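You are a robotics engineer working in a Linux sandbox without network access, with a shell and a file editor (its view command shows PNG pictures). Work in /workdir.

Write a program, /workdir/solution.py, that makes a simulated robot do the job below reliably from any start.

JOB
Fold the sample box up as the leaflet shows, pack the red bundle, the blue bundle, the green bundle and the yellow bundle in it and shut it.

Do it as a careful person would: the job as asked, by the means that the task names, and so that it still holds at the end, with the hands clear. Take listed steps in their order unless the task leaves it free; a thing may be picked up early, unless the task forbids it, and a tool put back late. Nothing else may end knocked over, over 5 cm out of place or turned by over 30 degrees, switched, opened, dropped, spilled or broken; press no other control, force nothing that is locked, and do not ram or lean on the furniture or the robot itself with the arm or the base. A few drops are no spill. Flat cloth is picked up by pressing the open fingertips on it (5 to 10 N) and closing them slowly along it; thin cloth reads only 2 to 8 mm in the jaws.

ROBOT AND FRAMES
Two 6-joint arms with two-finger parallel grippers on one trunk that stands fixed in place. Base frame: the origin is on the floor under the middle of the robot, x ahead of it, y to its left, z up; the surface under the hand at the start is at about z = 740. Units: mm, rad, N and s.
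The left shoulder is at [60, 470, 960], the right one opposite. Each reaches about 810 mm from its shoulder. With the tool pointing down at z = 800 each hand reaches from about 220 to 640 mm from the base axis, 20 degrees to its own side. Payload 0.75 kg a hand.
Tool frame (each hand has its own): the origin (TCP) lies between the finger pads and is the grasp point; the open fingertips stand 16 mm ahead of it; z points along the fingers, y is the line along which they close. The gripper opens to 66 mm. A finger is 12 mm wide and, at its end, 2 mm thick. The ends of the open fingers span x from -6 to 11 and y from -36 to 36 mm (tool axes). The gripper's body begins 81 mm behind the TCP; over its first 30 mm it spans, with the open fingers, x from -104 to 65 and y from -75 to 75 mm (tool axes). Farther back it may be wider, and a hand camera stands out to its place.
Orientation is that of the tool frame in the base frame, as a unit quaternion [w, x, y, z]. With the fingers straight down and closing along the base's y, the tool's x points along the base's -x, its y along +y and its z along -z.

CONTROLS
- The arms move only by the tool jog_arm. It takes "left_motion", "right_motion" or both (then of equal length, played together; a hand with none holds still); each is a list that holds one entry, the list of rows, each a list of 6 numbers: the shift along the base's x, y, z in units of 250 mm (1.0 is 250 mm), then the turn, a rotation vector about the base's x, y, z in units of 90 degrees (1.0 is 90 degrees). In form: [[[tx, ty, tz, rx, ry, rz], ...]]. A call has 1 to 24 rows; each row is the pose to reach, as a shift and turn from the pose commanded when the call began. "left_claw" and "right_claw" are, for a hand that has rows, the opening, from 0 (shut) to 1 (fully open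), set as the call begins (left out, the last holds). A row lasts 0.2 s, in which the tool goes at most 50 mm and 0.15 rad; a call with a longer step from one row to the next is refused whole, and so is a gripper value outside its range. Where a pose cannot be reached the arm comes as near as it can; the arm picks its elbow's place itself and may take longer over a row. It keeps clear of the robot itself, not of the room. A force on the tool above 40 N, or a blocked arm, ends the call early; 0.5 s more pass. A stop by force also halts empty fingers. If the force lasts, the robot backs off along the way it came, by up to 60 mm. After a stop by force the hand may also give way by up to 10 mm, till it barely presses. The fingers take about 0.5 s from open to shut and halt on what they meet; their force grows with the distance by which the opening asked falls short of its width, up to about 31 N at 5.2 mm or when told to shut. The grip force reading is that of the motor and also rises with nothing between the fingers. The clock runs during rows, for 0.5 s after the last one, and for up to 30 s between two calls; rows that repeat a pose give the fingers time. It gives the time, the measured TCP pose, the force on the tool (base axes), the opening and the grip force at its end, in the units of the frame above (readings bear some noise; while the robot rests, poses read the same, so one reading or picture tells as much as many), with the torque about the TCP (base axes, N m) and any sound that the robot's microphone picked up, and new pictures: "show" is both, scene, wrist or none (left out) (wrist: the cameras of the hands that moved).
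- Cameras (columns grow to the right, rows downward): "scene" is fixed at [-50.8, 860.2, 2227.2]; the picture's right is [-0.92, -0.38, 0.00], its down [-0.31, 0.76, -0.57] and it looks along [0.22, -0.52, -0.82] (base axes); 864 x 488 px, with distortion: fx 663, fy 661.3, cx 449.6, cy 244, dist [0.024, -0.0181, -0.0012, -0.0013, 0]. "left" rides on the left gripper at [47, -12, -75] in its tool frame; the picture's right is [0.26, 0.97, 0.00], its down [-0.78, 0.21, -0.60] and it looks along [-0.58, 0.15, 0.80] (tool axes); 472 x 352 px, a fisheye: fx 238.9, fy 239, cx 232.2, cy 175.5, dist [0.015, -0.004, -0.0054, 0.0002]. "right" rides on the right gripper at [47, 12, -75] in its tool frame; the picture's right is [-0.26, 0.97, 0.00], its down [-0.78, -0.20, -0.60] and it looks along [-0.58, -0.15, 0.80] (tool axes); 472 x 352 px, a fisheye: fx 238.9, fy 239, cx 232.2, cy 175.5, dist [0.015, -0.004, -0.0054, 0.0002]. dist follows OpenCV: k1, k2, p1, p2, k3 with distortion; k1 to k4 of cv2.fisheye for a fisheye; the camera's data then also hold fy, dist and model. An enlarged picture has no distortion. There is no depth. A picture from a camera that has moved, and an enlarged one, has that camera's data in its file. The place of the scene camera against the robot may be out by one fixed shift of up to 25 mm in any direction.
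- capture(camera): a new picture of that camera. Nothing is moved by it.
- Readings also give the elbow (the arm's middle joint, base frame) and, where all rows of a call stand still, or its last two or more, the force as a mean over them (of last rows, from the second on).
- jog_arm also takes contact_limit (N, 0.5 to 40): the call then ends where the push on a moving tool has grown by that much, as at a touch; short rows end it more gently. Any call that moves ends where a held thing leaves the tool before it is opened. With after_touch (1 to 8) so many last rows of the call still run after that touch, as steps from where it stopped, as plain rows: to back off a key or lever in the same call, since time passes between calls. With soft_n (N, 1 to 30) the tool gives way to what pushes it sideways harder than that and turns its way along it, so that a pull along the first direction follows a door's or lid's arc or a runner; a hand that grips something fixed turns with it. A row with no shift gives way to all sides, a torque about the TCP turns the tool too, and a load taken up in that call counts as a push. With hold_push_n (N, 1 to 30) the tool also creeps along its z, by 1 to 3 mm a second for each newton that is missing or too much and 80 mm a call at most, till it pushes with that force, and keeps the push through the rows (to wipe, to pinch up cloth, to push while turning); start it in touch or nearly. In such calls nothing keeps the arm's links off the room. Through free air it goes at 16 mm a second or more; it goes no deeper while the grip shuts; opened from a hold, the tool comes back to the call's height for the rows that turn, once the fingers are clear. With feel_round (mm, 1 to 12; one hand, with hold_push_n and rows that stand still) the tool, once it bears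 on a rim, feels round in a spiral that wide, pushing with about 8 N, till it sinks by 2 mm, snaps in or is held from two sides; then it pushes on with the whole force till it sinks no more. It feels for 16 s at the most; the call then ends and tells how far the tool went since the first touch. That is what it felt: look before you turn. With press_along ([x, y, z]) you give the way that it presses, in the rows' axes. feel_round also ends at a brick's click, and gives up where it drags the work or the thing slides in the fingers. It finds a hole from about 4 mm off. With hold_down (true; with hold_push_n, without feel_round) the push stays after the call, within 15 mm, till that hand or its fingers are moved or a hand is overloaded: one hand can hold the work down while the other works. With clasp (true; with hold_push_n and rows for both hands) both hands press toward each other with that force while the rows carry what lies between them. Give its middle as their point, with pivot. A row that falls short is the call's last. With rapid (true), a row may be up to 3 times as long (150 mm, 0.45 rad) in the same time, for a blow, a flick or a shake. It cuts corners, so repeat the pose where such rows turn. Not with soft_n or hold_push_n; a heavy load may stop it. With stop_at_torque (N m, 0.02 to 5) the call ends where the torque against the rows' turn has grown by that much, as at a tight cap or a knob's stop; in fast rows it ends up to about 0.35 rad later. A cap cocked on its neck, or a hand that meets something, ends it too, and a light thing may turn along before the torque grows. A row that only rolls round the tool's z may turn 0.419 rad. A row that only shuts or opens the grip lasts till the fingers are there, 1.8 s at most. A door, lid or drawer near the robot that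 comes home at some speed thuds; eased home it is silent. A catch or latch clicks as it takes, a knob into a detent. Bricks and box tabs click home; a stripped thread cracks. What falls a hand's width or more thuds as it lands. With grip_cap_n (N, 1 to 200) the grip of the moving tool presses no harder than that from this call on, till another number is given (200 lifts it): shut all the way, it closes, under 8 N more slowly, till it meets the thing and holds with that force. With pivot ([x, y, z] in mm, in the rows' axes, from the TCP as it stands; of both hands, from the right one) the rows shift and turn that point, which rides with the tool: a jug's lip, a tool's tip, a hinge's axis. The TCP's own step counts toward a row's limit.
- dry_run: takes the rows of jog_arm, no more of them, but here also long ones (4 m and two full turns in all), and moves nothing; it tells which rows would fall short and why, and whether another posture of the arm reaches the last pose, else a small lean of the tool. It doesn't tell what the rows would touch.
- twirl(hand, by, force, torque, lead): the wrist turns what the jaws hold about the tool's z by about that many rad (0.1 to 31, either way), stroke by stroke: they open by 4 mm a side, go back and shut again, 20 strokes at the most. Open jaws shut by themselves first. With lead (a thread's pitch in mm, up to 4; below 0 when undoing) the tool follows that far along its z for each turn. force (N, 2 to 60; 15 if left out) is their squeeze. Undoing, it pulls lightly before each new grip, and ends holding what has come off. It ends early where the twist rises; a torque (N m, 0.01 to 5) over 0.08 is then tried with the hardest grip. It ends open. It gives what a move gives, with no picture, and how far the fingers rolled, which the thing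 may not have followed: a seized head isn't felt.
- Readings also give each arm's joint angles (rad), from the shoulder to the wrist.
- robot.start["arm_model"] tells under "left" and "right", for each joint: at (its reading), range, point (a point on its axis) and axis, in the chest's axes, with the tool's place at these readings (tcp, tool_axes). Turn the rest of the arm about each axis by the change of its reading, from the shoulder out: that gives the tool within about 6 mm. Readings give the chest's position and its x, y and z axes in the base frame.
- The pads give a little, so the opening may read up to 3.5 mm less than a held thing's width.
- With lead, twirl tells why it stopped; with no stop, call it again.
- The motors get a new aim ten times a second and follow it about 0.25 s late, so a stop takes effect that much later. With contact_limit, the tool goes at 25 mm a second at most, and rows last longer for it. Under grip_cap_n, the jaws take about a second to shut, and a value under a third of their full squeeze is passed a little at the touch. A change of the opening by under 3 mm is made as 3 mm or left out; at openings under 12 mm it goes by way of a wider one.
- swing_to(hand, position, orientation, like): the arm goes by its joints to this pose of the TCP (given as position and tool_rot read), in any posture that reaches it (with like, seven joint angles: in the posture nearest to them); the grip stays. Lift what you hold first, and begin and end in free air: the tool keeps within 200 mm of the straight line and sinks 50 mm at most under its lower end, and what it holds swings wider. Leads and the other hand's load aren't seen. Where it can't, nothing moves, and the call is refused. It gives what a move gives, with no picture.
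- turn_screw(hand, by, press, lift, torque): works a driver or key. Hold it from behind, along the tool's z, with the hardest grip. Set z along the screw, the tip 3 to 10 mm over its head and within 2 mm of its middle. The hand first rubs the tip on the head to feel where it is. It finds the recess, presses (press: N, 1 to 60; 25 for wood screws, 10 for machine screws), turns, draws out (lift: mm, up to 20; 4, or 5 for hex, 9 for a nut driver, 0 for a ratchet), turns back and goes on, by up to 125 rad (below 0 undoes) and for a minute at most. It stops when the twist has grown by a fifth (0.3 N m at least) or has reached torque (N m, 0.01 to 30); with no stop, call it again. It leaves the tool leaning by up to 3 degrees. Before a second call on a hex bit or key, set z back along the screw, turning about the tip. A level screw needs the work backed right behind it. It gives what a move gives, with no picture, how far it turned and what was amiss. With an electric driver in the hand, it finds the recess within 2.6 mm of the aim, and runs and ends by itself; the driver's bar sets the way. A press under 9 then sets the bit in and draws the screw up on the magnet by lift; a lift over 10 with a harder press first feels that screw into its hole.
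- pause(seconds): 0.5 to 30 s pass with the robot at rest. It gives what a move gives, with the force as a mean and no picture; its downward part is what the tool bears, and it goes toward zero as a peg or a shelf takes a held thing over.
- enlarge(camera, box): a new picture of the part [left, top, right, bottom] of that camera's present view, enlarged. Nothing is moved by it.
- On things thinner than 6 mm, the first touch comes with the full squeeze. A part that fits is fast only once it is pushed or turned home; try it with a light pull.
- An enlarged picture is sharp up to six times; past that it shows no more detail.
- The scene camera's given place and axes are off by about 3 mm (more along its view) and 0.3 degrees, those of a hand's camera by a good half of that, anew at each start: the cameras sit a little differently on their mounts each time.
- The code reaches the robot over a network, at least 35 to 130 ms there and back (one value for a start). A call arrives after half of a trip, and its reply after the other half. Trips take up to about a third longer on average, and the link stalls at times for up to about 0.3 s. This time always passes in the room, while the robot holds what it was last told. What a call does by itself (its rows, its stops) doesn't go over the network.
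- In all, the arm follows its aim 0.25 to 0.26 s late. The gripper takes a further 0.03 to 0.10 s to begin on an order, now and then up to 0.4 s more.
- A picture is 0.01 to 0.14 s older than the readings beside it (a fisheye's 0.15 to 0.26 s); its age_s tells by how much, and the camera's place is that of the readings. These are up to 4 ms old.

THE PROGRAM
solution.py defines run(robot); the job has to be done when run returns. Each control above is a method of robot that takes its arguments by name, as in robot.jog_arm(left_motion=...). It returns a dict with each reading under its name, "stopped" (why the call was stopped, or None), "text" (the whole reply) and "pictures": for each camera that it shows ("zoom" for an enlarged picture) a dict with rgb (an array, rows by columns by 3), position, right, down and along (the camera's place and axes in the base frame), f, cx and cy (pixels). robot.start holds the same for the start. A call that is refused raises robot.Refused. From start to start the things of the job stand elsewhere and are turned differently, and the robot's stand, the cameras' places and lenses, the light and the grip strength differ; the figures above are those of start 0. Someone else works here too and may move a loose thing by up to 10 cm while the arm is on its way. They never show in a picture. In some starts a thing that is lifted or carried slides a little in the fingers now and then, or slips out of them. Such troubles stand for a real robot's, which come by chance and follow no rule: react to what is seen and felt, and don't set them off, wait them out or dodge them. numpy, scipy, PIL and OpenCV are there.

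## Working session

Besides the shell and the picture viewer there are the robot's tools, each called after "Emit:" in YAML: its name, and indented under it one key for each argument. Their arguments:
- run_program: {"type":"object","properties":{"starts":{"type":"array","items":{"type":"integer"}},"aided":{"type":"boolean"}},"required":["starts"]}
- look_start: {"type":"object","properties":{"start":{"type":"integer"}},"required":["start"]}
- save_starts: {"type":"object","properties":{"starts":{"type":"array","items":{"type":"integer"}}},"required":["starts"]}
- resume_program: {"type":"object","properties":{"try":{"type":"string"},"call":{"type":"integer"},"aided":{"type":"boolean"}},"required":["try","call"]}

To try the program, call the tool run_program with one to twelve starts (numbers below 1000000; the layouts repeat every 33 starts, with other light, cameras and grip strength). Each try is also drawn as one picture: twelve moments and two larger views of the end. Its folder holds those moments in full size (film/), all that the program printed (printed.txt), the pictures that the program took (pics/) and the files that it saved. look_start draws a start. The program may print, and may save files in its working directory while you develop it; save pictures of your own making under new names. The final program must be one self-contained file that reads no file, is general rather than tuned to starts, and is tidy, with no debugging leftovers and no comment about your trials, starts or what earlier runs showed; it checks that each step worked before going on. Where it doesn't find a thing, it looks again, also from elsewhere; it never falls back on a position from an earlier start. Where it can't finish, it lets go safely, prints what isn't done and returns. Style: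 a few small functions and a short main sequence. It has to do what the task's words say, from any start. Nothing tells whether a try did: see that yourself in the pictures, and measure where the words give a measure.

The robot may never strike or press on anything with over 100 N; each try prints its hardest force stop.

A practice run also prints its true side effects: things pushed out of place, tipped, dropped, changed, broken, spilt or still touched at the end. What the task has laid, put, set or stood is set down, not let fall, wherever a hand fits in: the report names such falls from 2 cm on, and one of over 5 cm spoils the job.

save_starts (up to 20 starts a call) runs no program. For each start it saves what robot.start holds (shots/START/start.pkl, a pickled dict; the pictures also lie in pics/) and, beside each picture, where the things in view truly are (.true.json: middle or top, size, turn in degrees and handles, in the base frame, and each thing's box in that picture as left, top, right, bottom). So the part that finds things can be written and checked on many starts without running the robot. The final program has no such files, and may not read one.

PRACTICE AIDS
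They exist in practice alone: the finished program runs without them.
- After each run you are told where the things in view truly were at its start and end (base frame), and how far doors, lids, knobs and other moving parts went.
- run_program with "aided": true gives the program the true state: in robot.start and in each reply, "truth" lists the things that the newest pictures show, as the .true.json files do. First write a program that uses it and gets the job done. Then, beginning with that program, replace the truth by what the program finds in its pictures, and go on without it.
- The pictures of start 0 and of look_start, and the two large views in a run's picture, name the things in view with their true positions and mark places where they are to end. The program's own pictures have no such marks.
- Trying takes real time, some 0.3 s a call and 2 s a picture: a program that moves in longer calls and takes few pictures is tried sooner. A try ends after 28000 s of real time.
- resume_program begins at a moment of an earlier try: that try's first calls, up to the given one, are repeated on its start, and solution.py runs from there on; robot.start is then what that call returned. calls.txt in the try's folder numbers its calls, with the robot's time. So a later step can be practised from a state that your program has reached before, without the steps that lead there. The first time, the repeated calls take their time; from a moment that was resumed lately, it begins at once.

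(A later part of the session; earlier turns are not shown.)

View /workdir/runs/003_start1/pics/001_zoom.png

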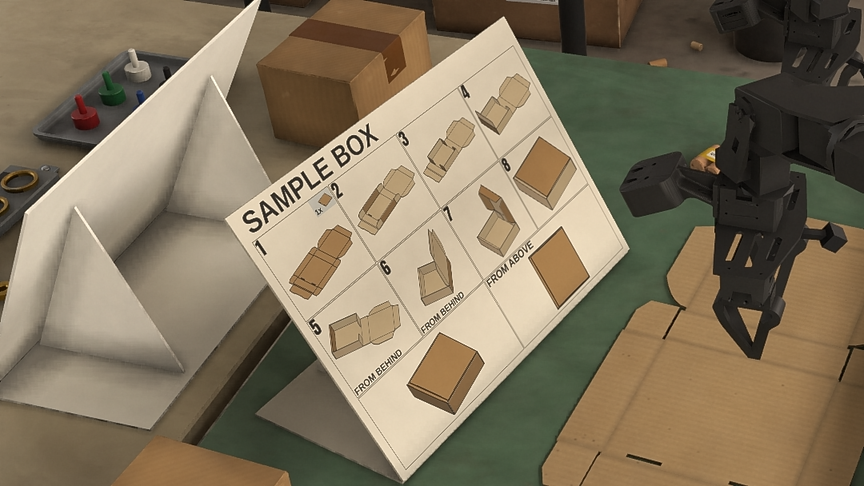

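View /workdir/runs/003_start1/pics/005_zoom.png

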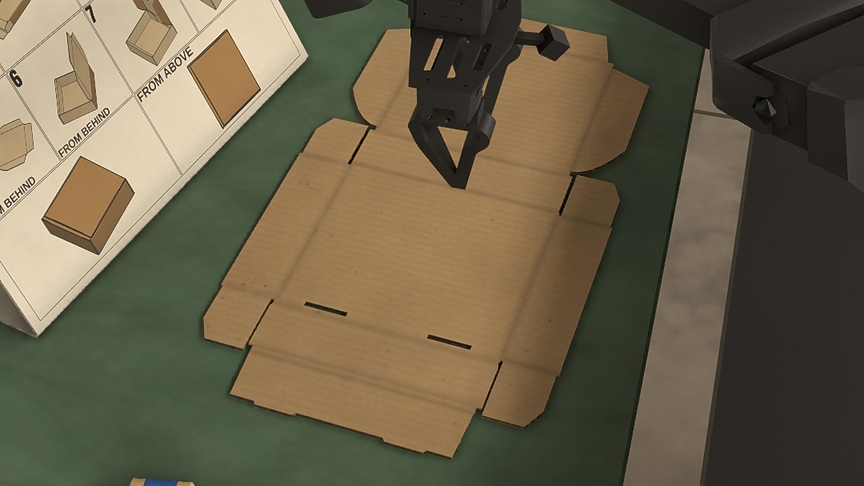

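View /workdir/shots/28/pics/000_scene.png

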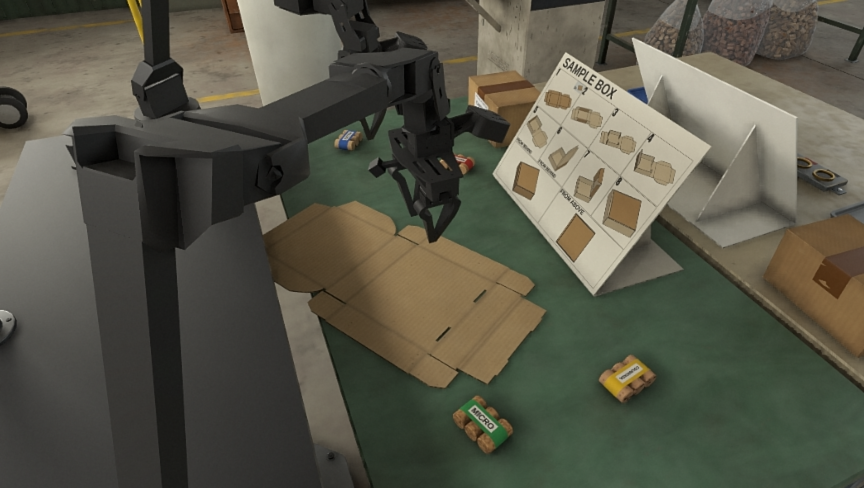

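View /workdir/runs/003_start1/film.png

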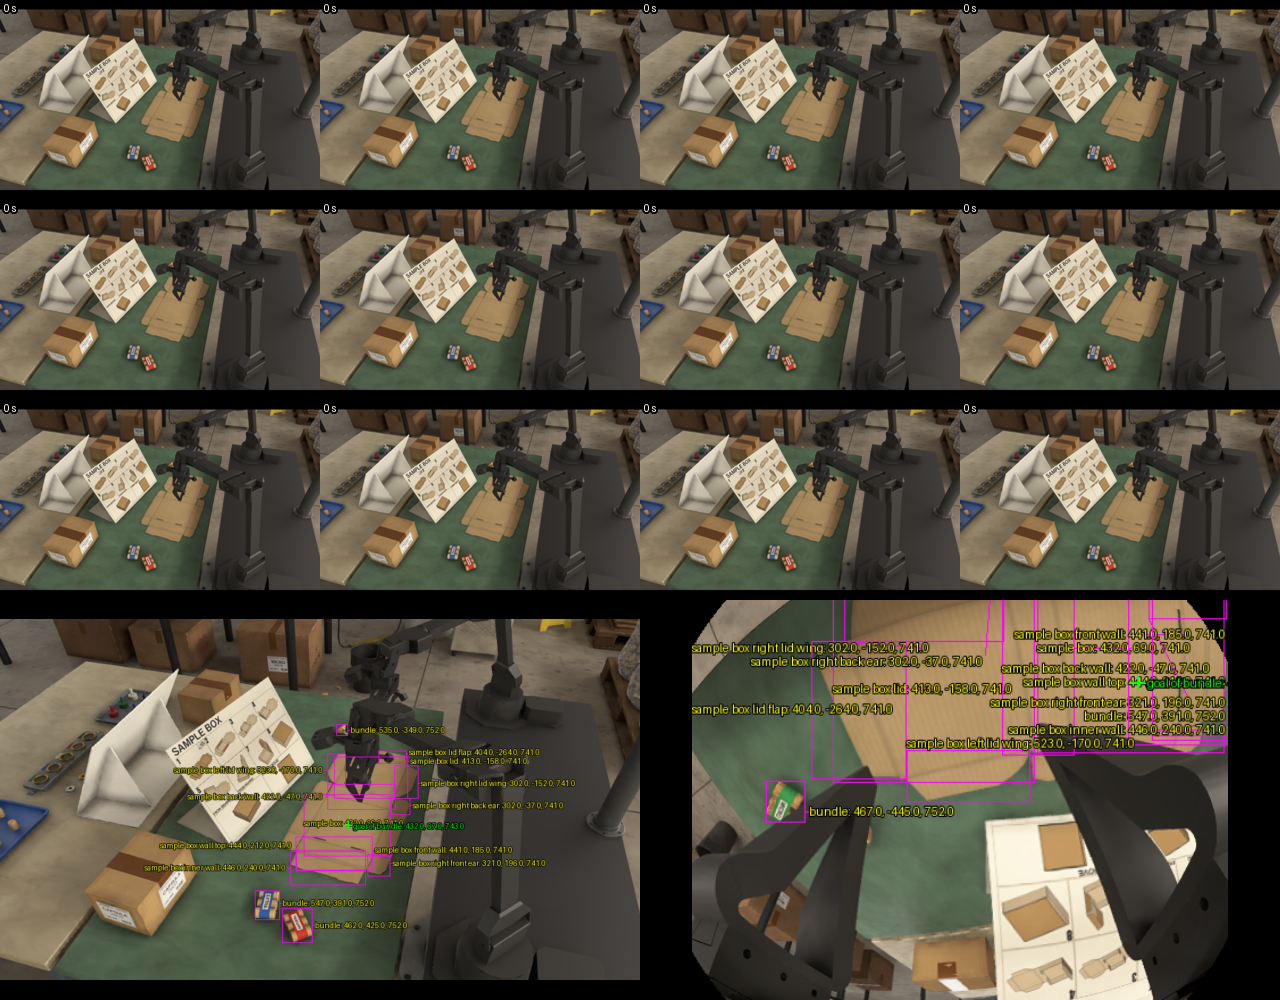

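```bash
cd /workdir; cat > solution.py <<'E'
import numpy as np
from PIL import Image
def run(robot):
    for y in (35,95,155):
      for x in (290,390):
        r=robot.enlarge(camera='scene',box=[x,y,x+130,y+75])
E
python3 -c "
from PIL import Image
ims=[Image.open(f'shots/{i}/pics/000_scene.png') for i in range(33)]
for k,l in enumerate([[8,9,12,13,14,15],[16,22,27,29,30,31]]):
    W=Image.new('RGB',(864*2,488*3))
    for i in range(6):
        W.paste(ims[l[i]],((i%2)*864,(i//2)*488))
    W.save(f'/tmp/m{k}.png')
"
```

```text
(no output)
```

View /tmp/m0.png

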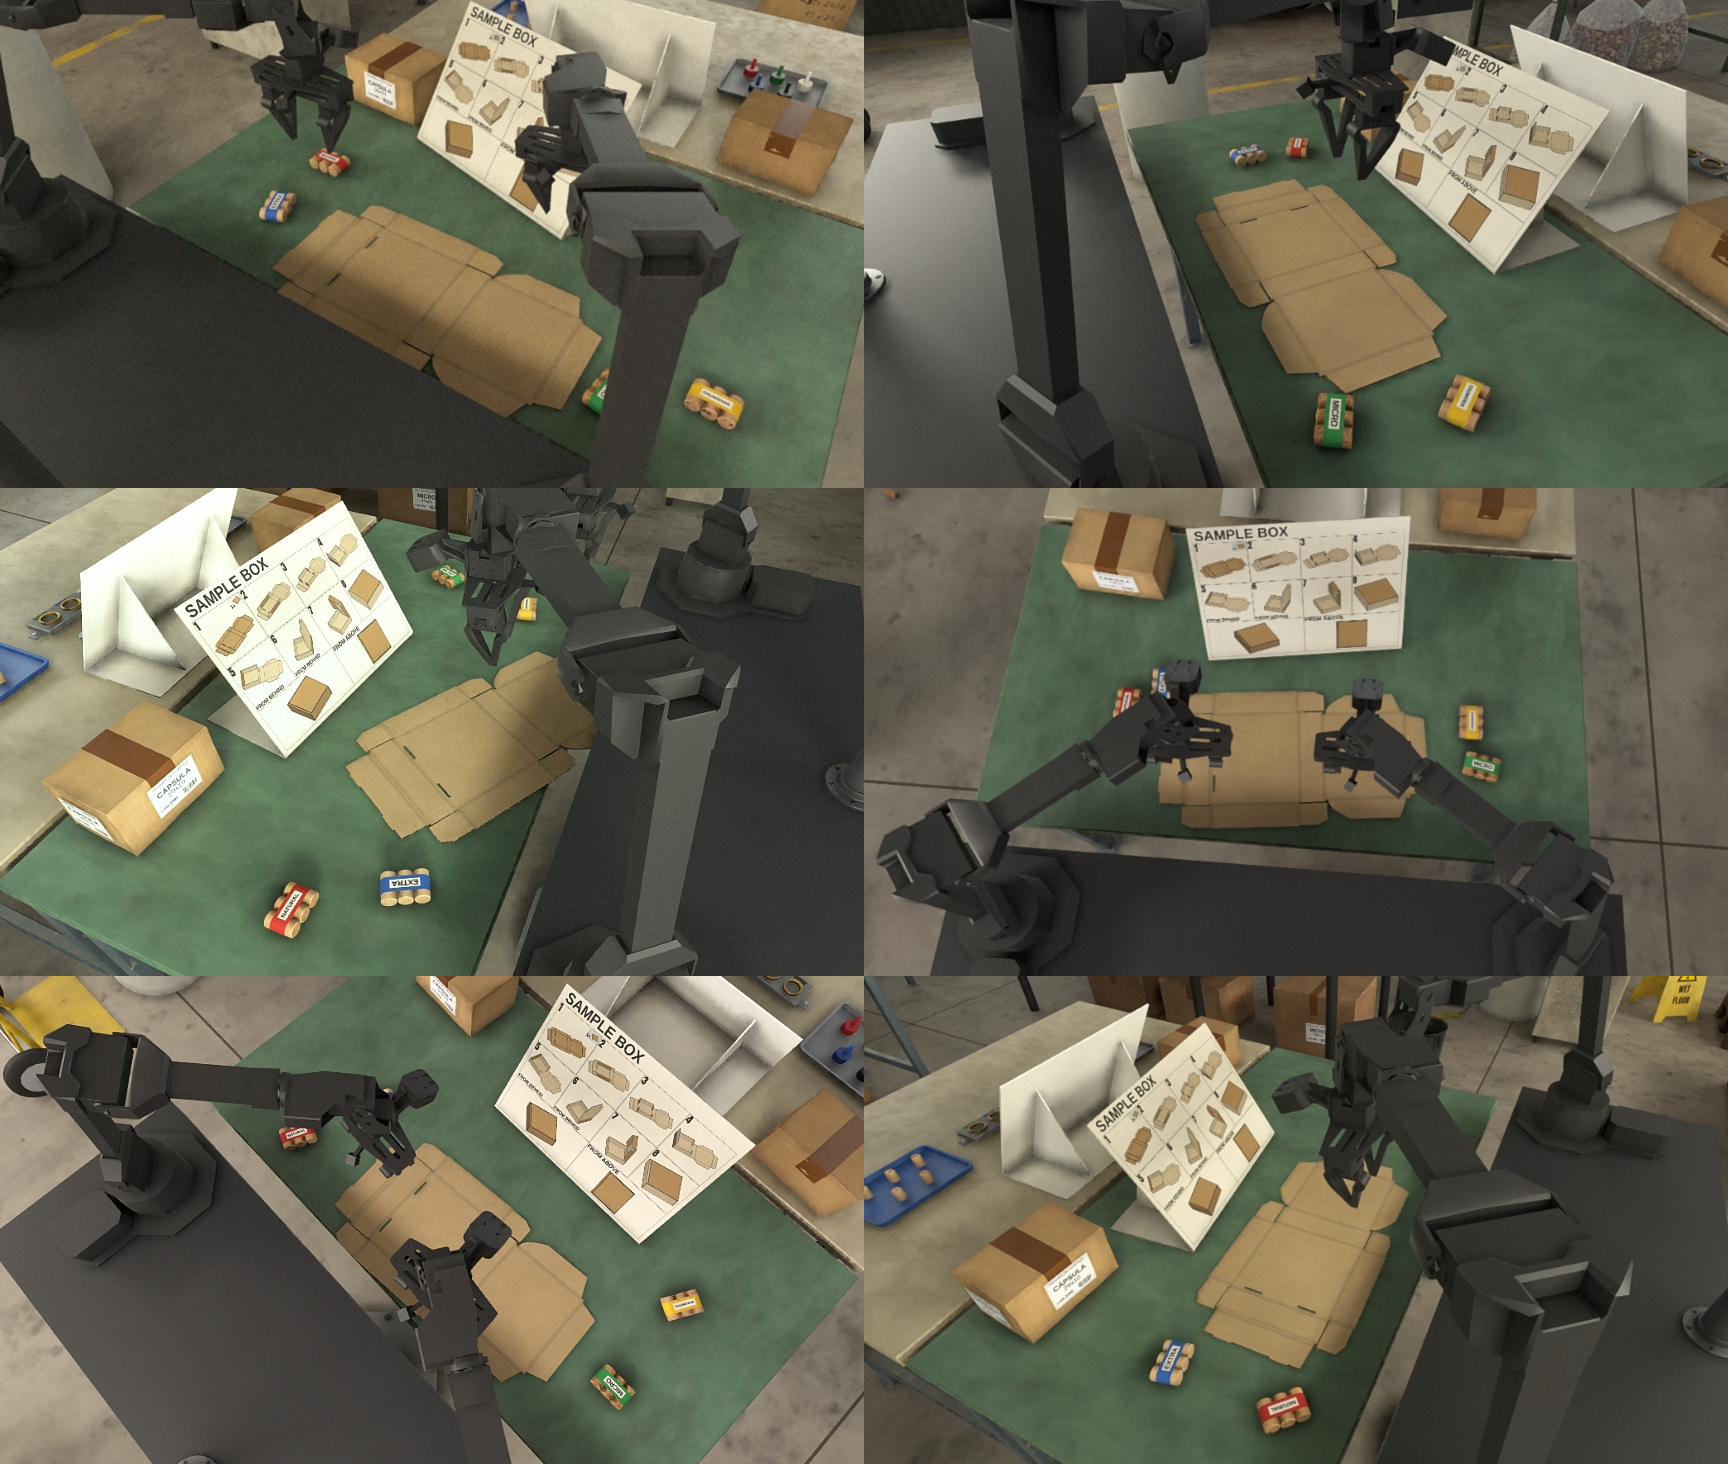

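View /tmp/m1.png

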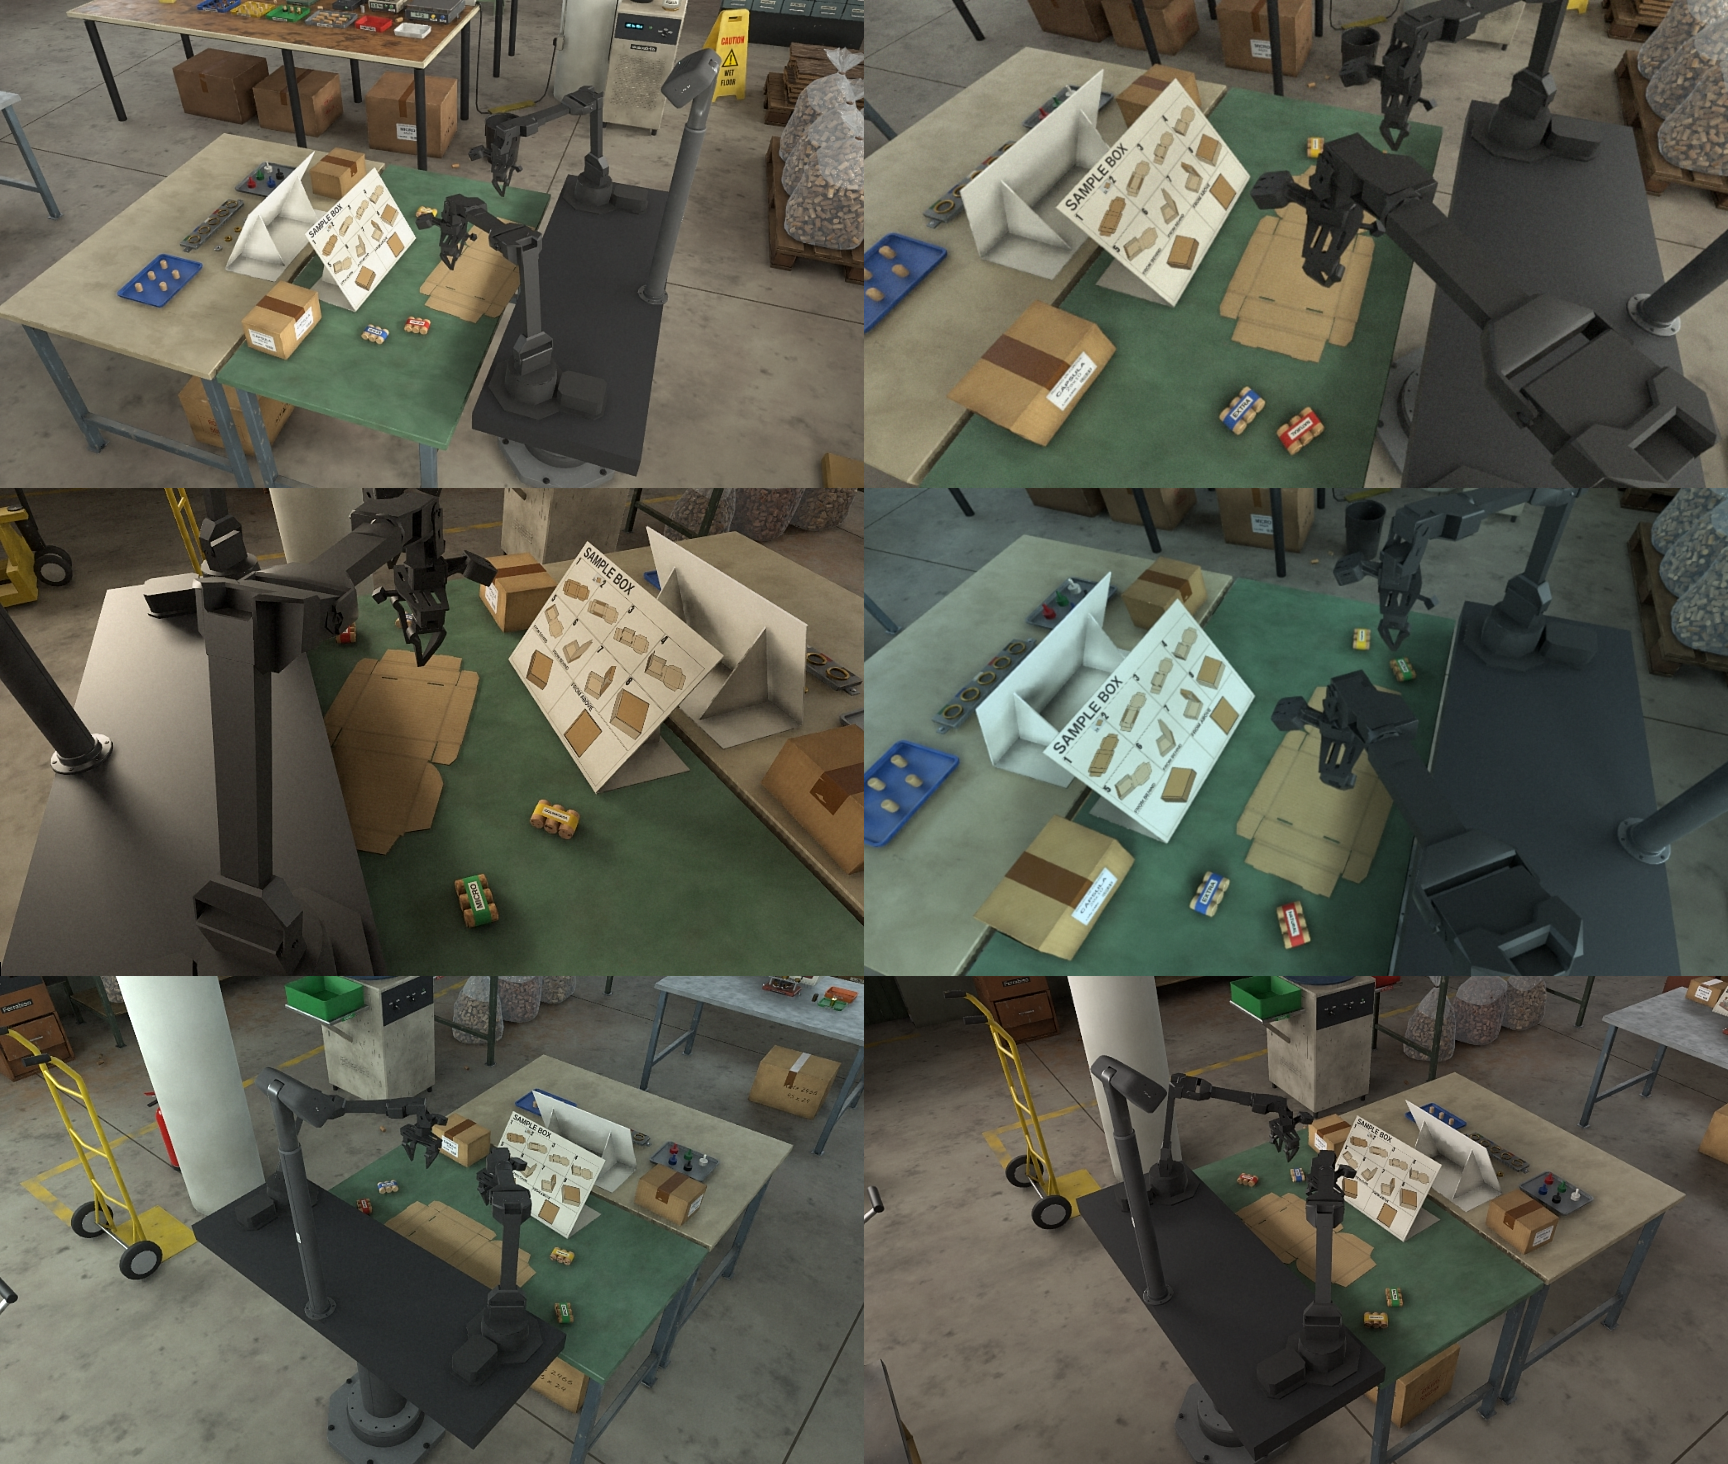

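```bash
cd /workdir; cat > solution.py <<'E'
def run(robot):
    for y in (40,85):
      for x in (325,435):
        r=robot.enlarge(camera='scene',box=[x,y,x+110,y+55])
    r=robot.enlarge(camera='scene',box=[335,120,545,175])
E
```

```text
(no output)
```

Emit:
run_program:
  starts: [13]

```text
start 13: the program ran to its end; ended at 0 s after 5 calls; force stops 0; side effects: none; picture: runs/004_start13/film.png
truly, at the start (base frame, mm): sample box middle [407.0, 94.0, 741.0], turned -174.0 degrees; bundle middle [498.0, 373.0, 752.0], turned -1.0 degrees; sample box inside top [407.0, 92.0, 743.0], turned -174.0 degrees; bundle middle [550.0, 304.0, 752.0], turned 4.0 degrees; bundle middle [420.0, -371.0, 752.0], turned -102.0 degrees; bundle middle [515.0, -348.0, 752.0], turned 180.0 degrees; sample box right lid wing middle [320.0, -147.0, 741.0], turned to 0.0 degrees (shut 90.0, open 0.0); sample box right back ear middle [298.0, -34.0, 741.0], turned to 0.0 degrees (shut 90.0, open 0.0); sample box lid middle [430.0, -132.0, 741.0], turned to 0.0 degrees (shut 90.0, open 0.0); sample box back wall middle [419.0, -22.0, 741.0], turned to -0.0 degrees (shut 90.0, open 0.0); sample box lid flap middle [441.0, -238.0, 741.0], turned to 0.0 degrees (shut 90.0, open 0.0); sample box right side middle [286.0, 81.0, 741.0], turned to 0.0 degrees (shut 90.0, open 0.0); sample box left lid wing middle [541.0, -124.0, 741.0], turned to 0.0 degrees (shut 90.0, open 0.0); sample box right front ear middle [274.0, 198.0, 741.0], turned to -0.0 degrees (shut 90.0, open 0.0); sample box left back ear middle [539.0, -8.0, 741.0], turned to 0.0 degrees (shut 90.0, open 0.0); sample box front wall middle [394.0, 210.0, 741.0], turned to -0.0 degrees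 (shut 90.0, open 0.0)
truly, at the end (base frame, mm): sample box middle [407.0, 94.0, 741.0], turned -174.0 degrees; bundle middle [498.0, 373.0, 752.0], turned -1.0 degrees; sample box inside top [407.0, 92.0, 743.0], turned -174.0 degrees; bundle middle [550.0, 304.0, 752.0], turned 4.0 degrees; bundle middle [420.0, -371.0, 752.0], turned -102.0 degrees; bundle middle [515.0, -348.0, 752.0], turned 180.0 degrees; sample box right lid wing middle [320.0, -147.0, 741.0], turned to 0.0 degrees (shut 90.0, open 0.0); sample box right back ear middle [298.0, -34.0, 741.0], turned to 0.0 degrees (shut 90.0, open 0.0); sample box lid middle [430.0, -132.0, 741.0], turned to 0.0 degrees (shut 90.0, open 0.0); sample box back wall middle [419.0, -22.0, 741.0], turned to -0.0 degrees (shut 90.0, open 0.0); sample box lid flap middle [441.0, -238.0, 741.0], turned to 0.0 degrees (shut 90.0, open 0.0); sample box right side middle [286.0, 81.0, 741.0], turned to 0.0 degrees (shut 90.0, open 0.0); sample box left lid wing middle [541.0, -124.0, 741.0], turned to 0.0 degrees (shut 90.0, open 0.0); sample box right front ear middle [274.0, 198.0, 741.0], turned to -0.0 degrees (shut 90.0, open 0.0); sample box left back ear middle [539.0, -8.0, 741.0], turned to 0.0 degrees (shut 90.0, open 0.0); sample box front wall middle [394.0, 210.0, 741.0], turned to -0.0 degrees (shut 90.0, open 0.0)
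truly, parts that move: sample box right lid wing turns from 90 (shut) to 0 (open) degrees: 0 at the start, 0 to 0 on the way, 0 at the end; sample box right back ear turns from 90 (shut) to 0 (open) degrees: 0 at the start, 0 to 0 on the way, 0 at the end; sample box lid turns from 90 (shut) to 0 (open) degrees: 0 at the start, 0 to 0 on the way, 0 at the end; sample box back wall turns from 90 (shut) to 0 (open) degrees: -0 at the start, -0 to -0 on the way, -0 at the end; sample box lid flap turns from 90 (shut) to 0 (open) degrees: 0 at the start, 0 to 0 on the way, 0 at the end; sample box right side turns from 90 (shut) to 0 (open) degrees: 0 at the start, 0 to 0 on the way, 0 at the end; sample box left lid wing turns from 90 (shut) to 0 (open) degrees: 0 at the start, 0 to 0 on the way, 0 at the end; sample box right front ear turns from 90 (shut) to 0 (open) degrees: -0 at the start, -0 to -0 on the way, -0 at the end
```

```bash
cd /workdir; python3 -c "
from PIL import Image
ims=[Image.open(f'runs/004_start13/pics/00{i}_zoom.png') for i in range(1,5)]
print(ims[0].size)
w,h=ims[0].size
W=Image.new('RGB',(w*2,h*2))
for i in range(4): W.paste(ims[i],((i%2)*w,(i//2)*h))
W.save('/tmp/m0.png')
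"
```

```text
(864, 486)
```

View /tmp/m0.png

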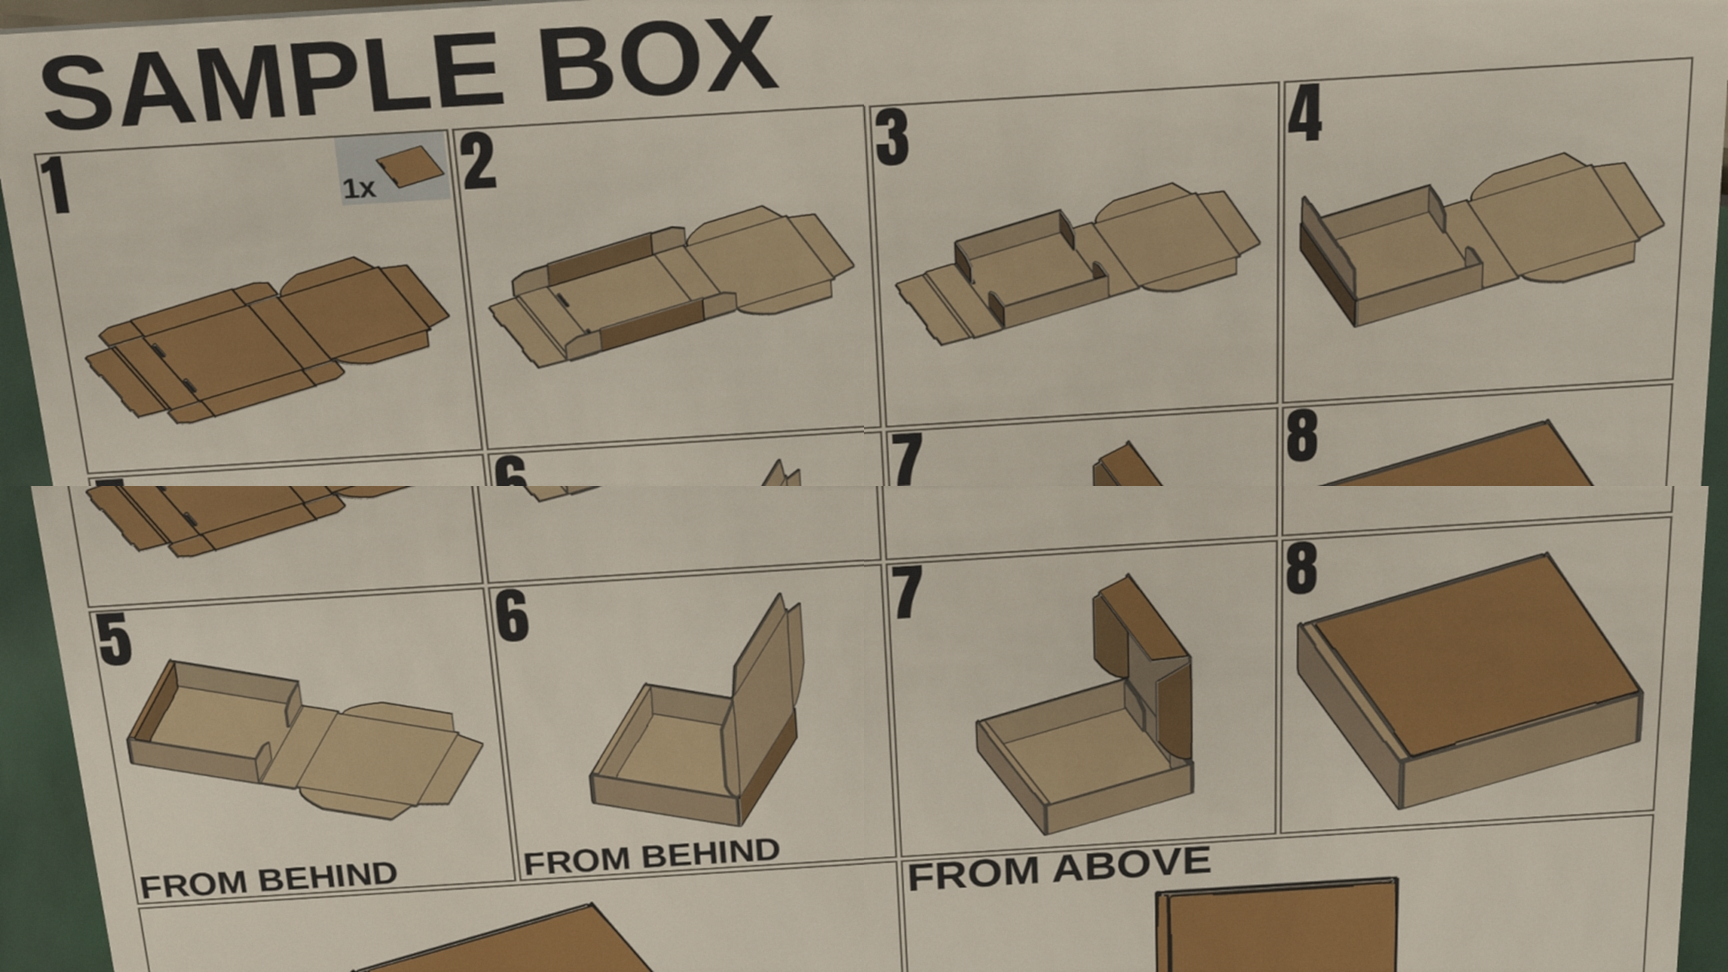

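```bash
mkdir -p /workdir/dev; cd /workdir/dev; cat > lib0.py <<'E'
import numpy as np, pickle
from scipy.spatial.transform import Rotation as Rot
np.set_printoptions(precision=1, suppress=True, linewidth=200)
def qR(q): return Rot.from_quat([q[1],q[2],q[3],q[0]]).as_matrix()
def rv(R): return Rot.from_matrix(R).as_rotvec()
def Rv(v): return Rot.from_rotvec(v).as_matrix()
def unit(v): v=np.array(v,float); return v/np.linalg.norm(v)
def tool(z,y):
    z=unit(z); y=np.array(y,float); y=unit(y-z*(y@z)); return np.column_stack([np.cross(y,z),y,z])
DOWN=tool([0,0,-1],[0,1,0])
LOG=[]
class Rig:
    def __init__(s,robot):
        s.robot=robot; s.r=robot.start
        s.cmd={h:s.pose(h) for h in('left','right')}
    def pose(s,h): return np.array(s.r[h+'_position'],float), qR(s.r[h+'_tool_rot'])
    def call(s,name,**k):
        r=getattr(s.robot,name)(**k)
        if 'left_position' in r: s.r=r
        LOG.append((name,k,{a:b for a,b in r.items() if a!='pictures'},{h:s.cmd[h] for h in s.cmd}))
        return r
    def go(s,step=40,astep=0.12,hold=0,claw={},verbose=True,**k):
        paths={h:k.pop(h) for h in('left','right') if h in k}
        paths={h:(p if isinstance(p,list) else [p]) for h,p in paths.items()}
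        rows={h:[] for h in paths}
        cur={h:s.cmd[h] for h in paths}
        for i in range(max(len(p) for p in paths.values())):
            tg={h:paths[h][min(i,len(paths[h])-1)] for h in paths}
            n=max(1,max(int(np.ceil(max(np.linalg.norm(tg[h][0]-cur[h][0])/step,np.linalg.norm(rv(tg[h][1]@cur[h][1].T))/astep))) for h in paths))
            for h in paths:
                w=rv(tg[h][1]@cur[h][1].T)
                for j in range(1,n+1): rows[h].append((cur[h][0]+(np.array(tg[h][0])-cur[h][0])*j/n,Rv(w*j/n)@cur[h][1]))
                cur[h]=rows[h][-1]
        for h in rows: rows[h]+= [rows[h][-1]]*hold
        N=len(next(iter(rows.values())))
        for a in range(0,N,24):
            kk=dict(k)
            if a+24<N: kk.pop('show',None)
            for h in rows:
                p0,R0=s.cmd[h]
                kk[h+'_motion']=[[[*map(float,(p-p0)/250),*map(float,rv(R@R0.T)/(np.pi/2))] for p,R in rows[h][a:a+24]]]
                if h in claw: kk[h+'_claw']=claw[h]
                s.cmd[h]=rows[h][a:a+24][-1]
            r=s.call('jog_arm',**kk)
            if r['stopped']:
                for h in rows: s.cmd[h]=s.pose(h)
                break
        if verbose: s.tell(rows)
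        return r
    def tell(s,hs):
        r=s.r
        for h in hs:
            p,R=s.pose(h)
            print(len(LOG),'t%.1f'%r['t'],h[0],'p',p,'err',p-s.cmd[h][0],'rot',np.degrees(rv(R@s.cmd[h][1].T)),'F',np.array(r[h+'_contact_force']),'w',r[h+'_gripper_width'],r['stopped'] or '')
def save(): pickle.dump(LOG,open('log.pkl','wb'))
A=lambda *a: np.array(a,float)
E
cat > e1.py <<'E'
def run(robot):
    g=Rig(robot)
    r=g.go(left=(A(380,380,1050),DOWN),right=(A(380,-380,1050),DOWN),hold=2,show='both')
    print(r['text']); print(r.keys())
    for b in ([290,180,430,260],[400,180,570,270],[290,260,430,345],[400,260,570,345]): g.call('enlarge',camera='scene',box=b)
    r=g.go(left=(A(400,120,900),DOWN),hold=2,show='wrist')
    print([ (t['name']) for t in r['truth']] if isinstance(r['truth'],list) else r['truth'])
    r=g.go(left=(A(400,120,790),DOWN),hold=2,claw={'left':0})
    print([ (t['name']) for t in r['truth']] if isinstance(r['truth'],list) else r['truth'])
    r=g.go(left=(A(400,120,740),DOWN),contact_limit=5,step=5,show='wrist')
    print(r['text'])
    for i in range(6):
        r=g.go(left=(g.cmd['left'][0]-A(0,0,3),g.cmd['left'][1]),hold=2)
    r=g.go(left=(g.cmd['left'][0]+A(40,0,0),g.cmd['left'][1]),hold=2,step=5,show='both')
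    print(r['truth'])
    r=g.go(left=(g.cmd['left'][0]+A(0,0,60),g.cmd['left'][1]),hold=2)
    print(g.call('dry_run',left_motion=[[[1,-1,0,0,0,0]]]))
    save()
E
cat > mk.sh <<'E'
#!/bin/bash
cd /workdir/dev; cat "$@" > ../solution.py; python3 -m py_compile ../solution.py
E
chmod +x mk.sh; ./mk.sh lib0.py e1.py
```

```text
(no output)
```

Emit:
run_program:
  starts: [13]
  aided: true

```text
start 13: the program ran to its end; ended at 21 s after 17 calls; force stops 0; side effects: none; picture: runs/005_start13/film.png
truly, at the start (base frame, mm): sample box middle [407.0, 94.0, 741.0], turned -174.0 degrees; bundle middle [498.0, 373.0, 752.0], turned -1.0 degrees; sample box inside top [407.0, 92.0, 743.0], turned -174.0 degrees; bundle middle [550.0, 304.0, 752.0], turned 4.0 degrees; bundle middle [420.0, -371.0, 752.0], turned -102.0 degrees; bundle middle [515.0, -348.0, 752.0], turned 180.0 degrees; sample box right lid wing middle [320.0, -147.0, 741.0], turned to 0.0 degrees (shut 90.0, open 0.0); sample box right back ear middle [298.0, -34.0, 741.0], turned to 0.0 degrees (shut 90.0, open 0.0); sample box lid middle [430.0, -132.0, 741.0], turned to 0.0 degrees (shut 90.0, open 0.0); sample box back wall middle [419.0, -22.0, 741.0], turned to -0.0 degrees (shut 90.0, open 0.0); sample box lid flap middle [441.0, -238.0, 741.0], turned to 0.0 degrees (shut 90.0, open 0.0); sample box right side middle [286.0, 81.0, 741.0], turned to 0.0 degrees (shut 90.0, open 0.0); sample box left lid wing middle [541.0, -124.0, 741.0], turned to 0.0 degrees (shut 90.0, open 0.0); sample box right front ear middle [274.0, 198.0, 741.0], turned to -0.0 degrees (shut 90.0, open 0.0); sample box left back ear middle [539.0, -8.0, 741.0], turned to 0.0 degrees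 (shut 90.0, open 0.0); sample box front wall middle [394.0, 210.0, 741.0], turned to -0.0 degrees (shut 90.0, open 0.0)
truly, at the end (base frame, mm): sample box middle [437.0, 80.0, 741.0], turned -175.0 degrees; bundle middle [498.0, 373.0, 752.0], turned -1.0 degrees; sample box inside top [438.0, 78.0, 743.0], turned -175.0 degrees; bundle middle [550.0, 304.0, 752.0], turned 4.0 degrees; bundle middle [420.0, -371.0, 752.0], turned -102.0 degrees; bundle middle [515.0, -348.0, 752.0], turned 180.0 degrees; sample box front wall middle [428.0, 196.0, 742.0], turned to 0.0 degrees (shut 90.0, open 0.0); sample box wall top middle [426.0, 224.0, 742.0], turned to -0.0 degrees (shut 90.0, open 0.0); sample box left side middle [558.0, 90.0, 742.0], turned to 0.0 degrees (shut 90.0, open 0.0); sample box right side middle [317.0, 71.0, 742.0], turned to 0.0 degrees (shut 90.0, open 0.0); sample box inner wall middle [424.0, 251.0, 742.0], turned to -0.0 degrees (shut 90.0, open 0.0); sample box left front ear middle [549.0, 207.0, 742.0], turned to 0.0 degrees (shut 90.0, open 0.0); sample box right front ear middle [308.0, 188.0, 742.0], turned to 0.0 degrees (shut 90.0, open 0.0); sample box back wall middle [447.0, -36.0, 741.0], turned to -0.0 degrees (shut 90.0, open 0.0); sample box left back ear middle [567.0, -26.0, 742.0], turned to 0.0 degrees (shut 90.0, open 0.0); sample box right back ear middle [326.0, -45.0, 742.0], turned to 0.0 degrees (shut 90.0, open 0.0)
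truly, parts that move: sample box right lid wing turns from 90 (shut) to 0 (open) degrees: 0 at the start, 0 to 0 on the way, 0 at the end; sample box right back ear turns from 90 (shut) to 0 (open) degrees: 0 at the start, 0 to 0 on the way, 0 at the end; sample box lid turns from 90 (shut) to 0 (open) degrees: 0 at the start, 0 to 0 on the way, 0 at the end; sample box back wall turns from 90 (shut) to 0 (open) degrees: -0 at the start, -0 to -0 on the way, -0 at the end; sample box lid flap turns from 90 (shut) to 0 (open) degrees: 0 at the start, 0 to 0 on the way, 0 at the end; sample box right side turns from 90 (shut) to 0 (open) degrees: 0 at the start, 0 to 0 on the way, 0 at the end; sample box left lid wing turns from 90 (shut) to 0 (open) degrees: 0 at the start, 0 to 0 on the way, 0 at the end; sample box right front ear turns from 90 (shut) to 0 (open) degrees: -0 at the start, -0 to -0 on the way, 0 at the end
0, 78.0, 743.0], 'size': [166.0, 146.0], 'yaw': -175.0}, {'name': 'bundle', 'centre': [550.0, 304.0, 752.0], 'size': [73.0, 45.0, 25.0], 'yaw': 4.0, 'tilt': 0, 'foot_top_z': [740.0, 765.0]}, {'name': 'bundle', 'centre': [420.0, -371.0, 752.0], 'size': [73.0, 45.0, 25.0], 'yaw': -102.0, 'tilt': 0, 'foot_top_z': [740.0, 765.0]}, {'name': 'bundle', 'centre': [515.0, -348.0, 752.0], 'size': [73.0, 45.0, 25.0], 'yaw': 180.0, 'tilt': 0, 'foot_top_z': [740.0, 765.0]}, {'name': 'sample box front wall', 'centre': [428.0, 196.0, 742.0], 'moves': 'turns', 'axis': [1.0, 0.08, 0.0], 'pivot': [430.0, 171.0, 741.0], 'now': 0.0, 'shut_open': [90.0, 0.0]}, {'name': 'sample box wall top', 'centre': [426.0, 224.0, 742.0], 'moves': 'turns', 'axis': [1.0, 0.08, 0.0], 'pivot': [426.0, 220.0, 742.0], 'now': -0.0, 'shut_open': [90.0, 0.0]}, {'name': 'sample box left side',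 'centre': [558.0, 90.0, 742.0], 'moves': 'turns', 'axis': [0.08, -1.0, 0.0], 'pivot': [534.0, 88.0, 741.0], 'now': 0.0, 'shut_open': [90.0, 0.0]}, {'name': 'sample box right side', 'centre': [317.0, 71.0, 742.0], 'moves': 'turns', 'axis': [-0.08, 1.0, 0.0], 'pivot': [341.0, 73.0, 741.0], 'now': 0.0, 'shut_open': [90.0, 0.0]}, {'name': 'sample box inner wall', 'centre': [424.0, 251.0, 742.0], 'handles': [[423.0, 267.0, 742.0]], 'moves': 'turns', 'axis': [1.0, 0.08, 0.0], 'pivot': [426.0, 227.0, 742.0], 'now': -0.0, 'shut_open': [90.0, 0.0]}, {'name': 'sample box left front ear', 'centre': [549.0, 207.0, 742.0], 'handles': [[537.0, 229.0, 742.0]], 'moves': 'turns', 'axis': [1.0, 0.08, 0.0], 'pivot': [552.0, 178.0, 742.0], 'now': 0.0, 'shut_open': [90.0, 0.0]}, {'name': 'sample box right front ear', 'centre': [308.0, 188.0, 742.0], 'handles': [[310.0, 211.0, 742.0]], 'moves': 'turns', 'axis': [1.0, 0.08, 0.0], 'pivot': [309.0, 159.0, 742.0], 'now': 0.0, 'shut_open': [90.0, 0.0]}, {'name': 'sample box back wall', 'centre': [447.0, -36.0, 741.0], 'moves': 'turns', 'axis': [-1.0, -0.08, 0.0], 'pivot': [445.0, -11.0, 742.0], 'now': -0.0, 'shut_open': [90.0, 0.0]}, {'name': 'sample box left back ear', 'centre': [567.0, -26.0, 742.0], 'handles': [[559.0, -47.0, 742.0]], 'moves': 'turns', 'axis': [-1.0, -0.08, 0.0], 'pivot': [566.0, 2.0, 742.0], 'now': 0.0, 'shut_open': [90.0, 0.0]}, {'name': 'sample box right back ear', 'centre': [326.0, -45.0, 742.0], 'handles': [[332.0, -65.0, 742.0]], 'moves': 'turns', 'axis': [-1.0, -0.08, 0.0], 'pivot': [323.0, -17.0, 742.0], 'now': 0.0, 'shut_open': [90.0, 0.0]}], 'pictures': {}}
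```

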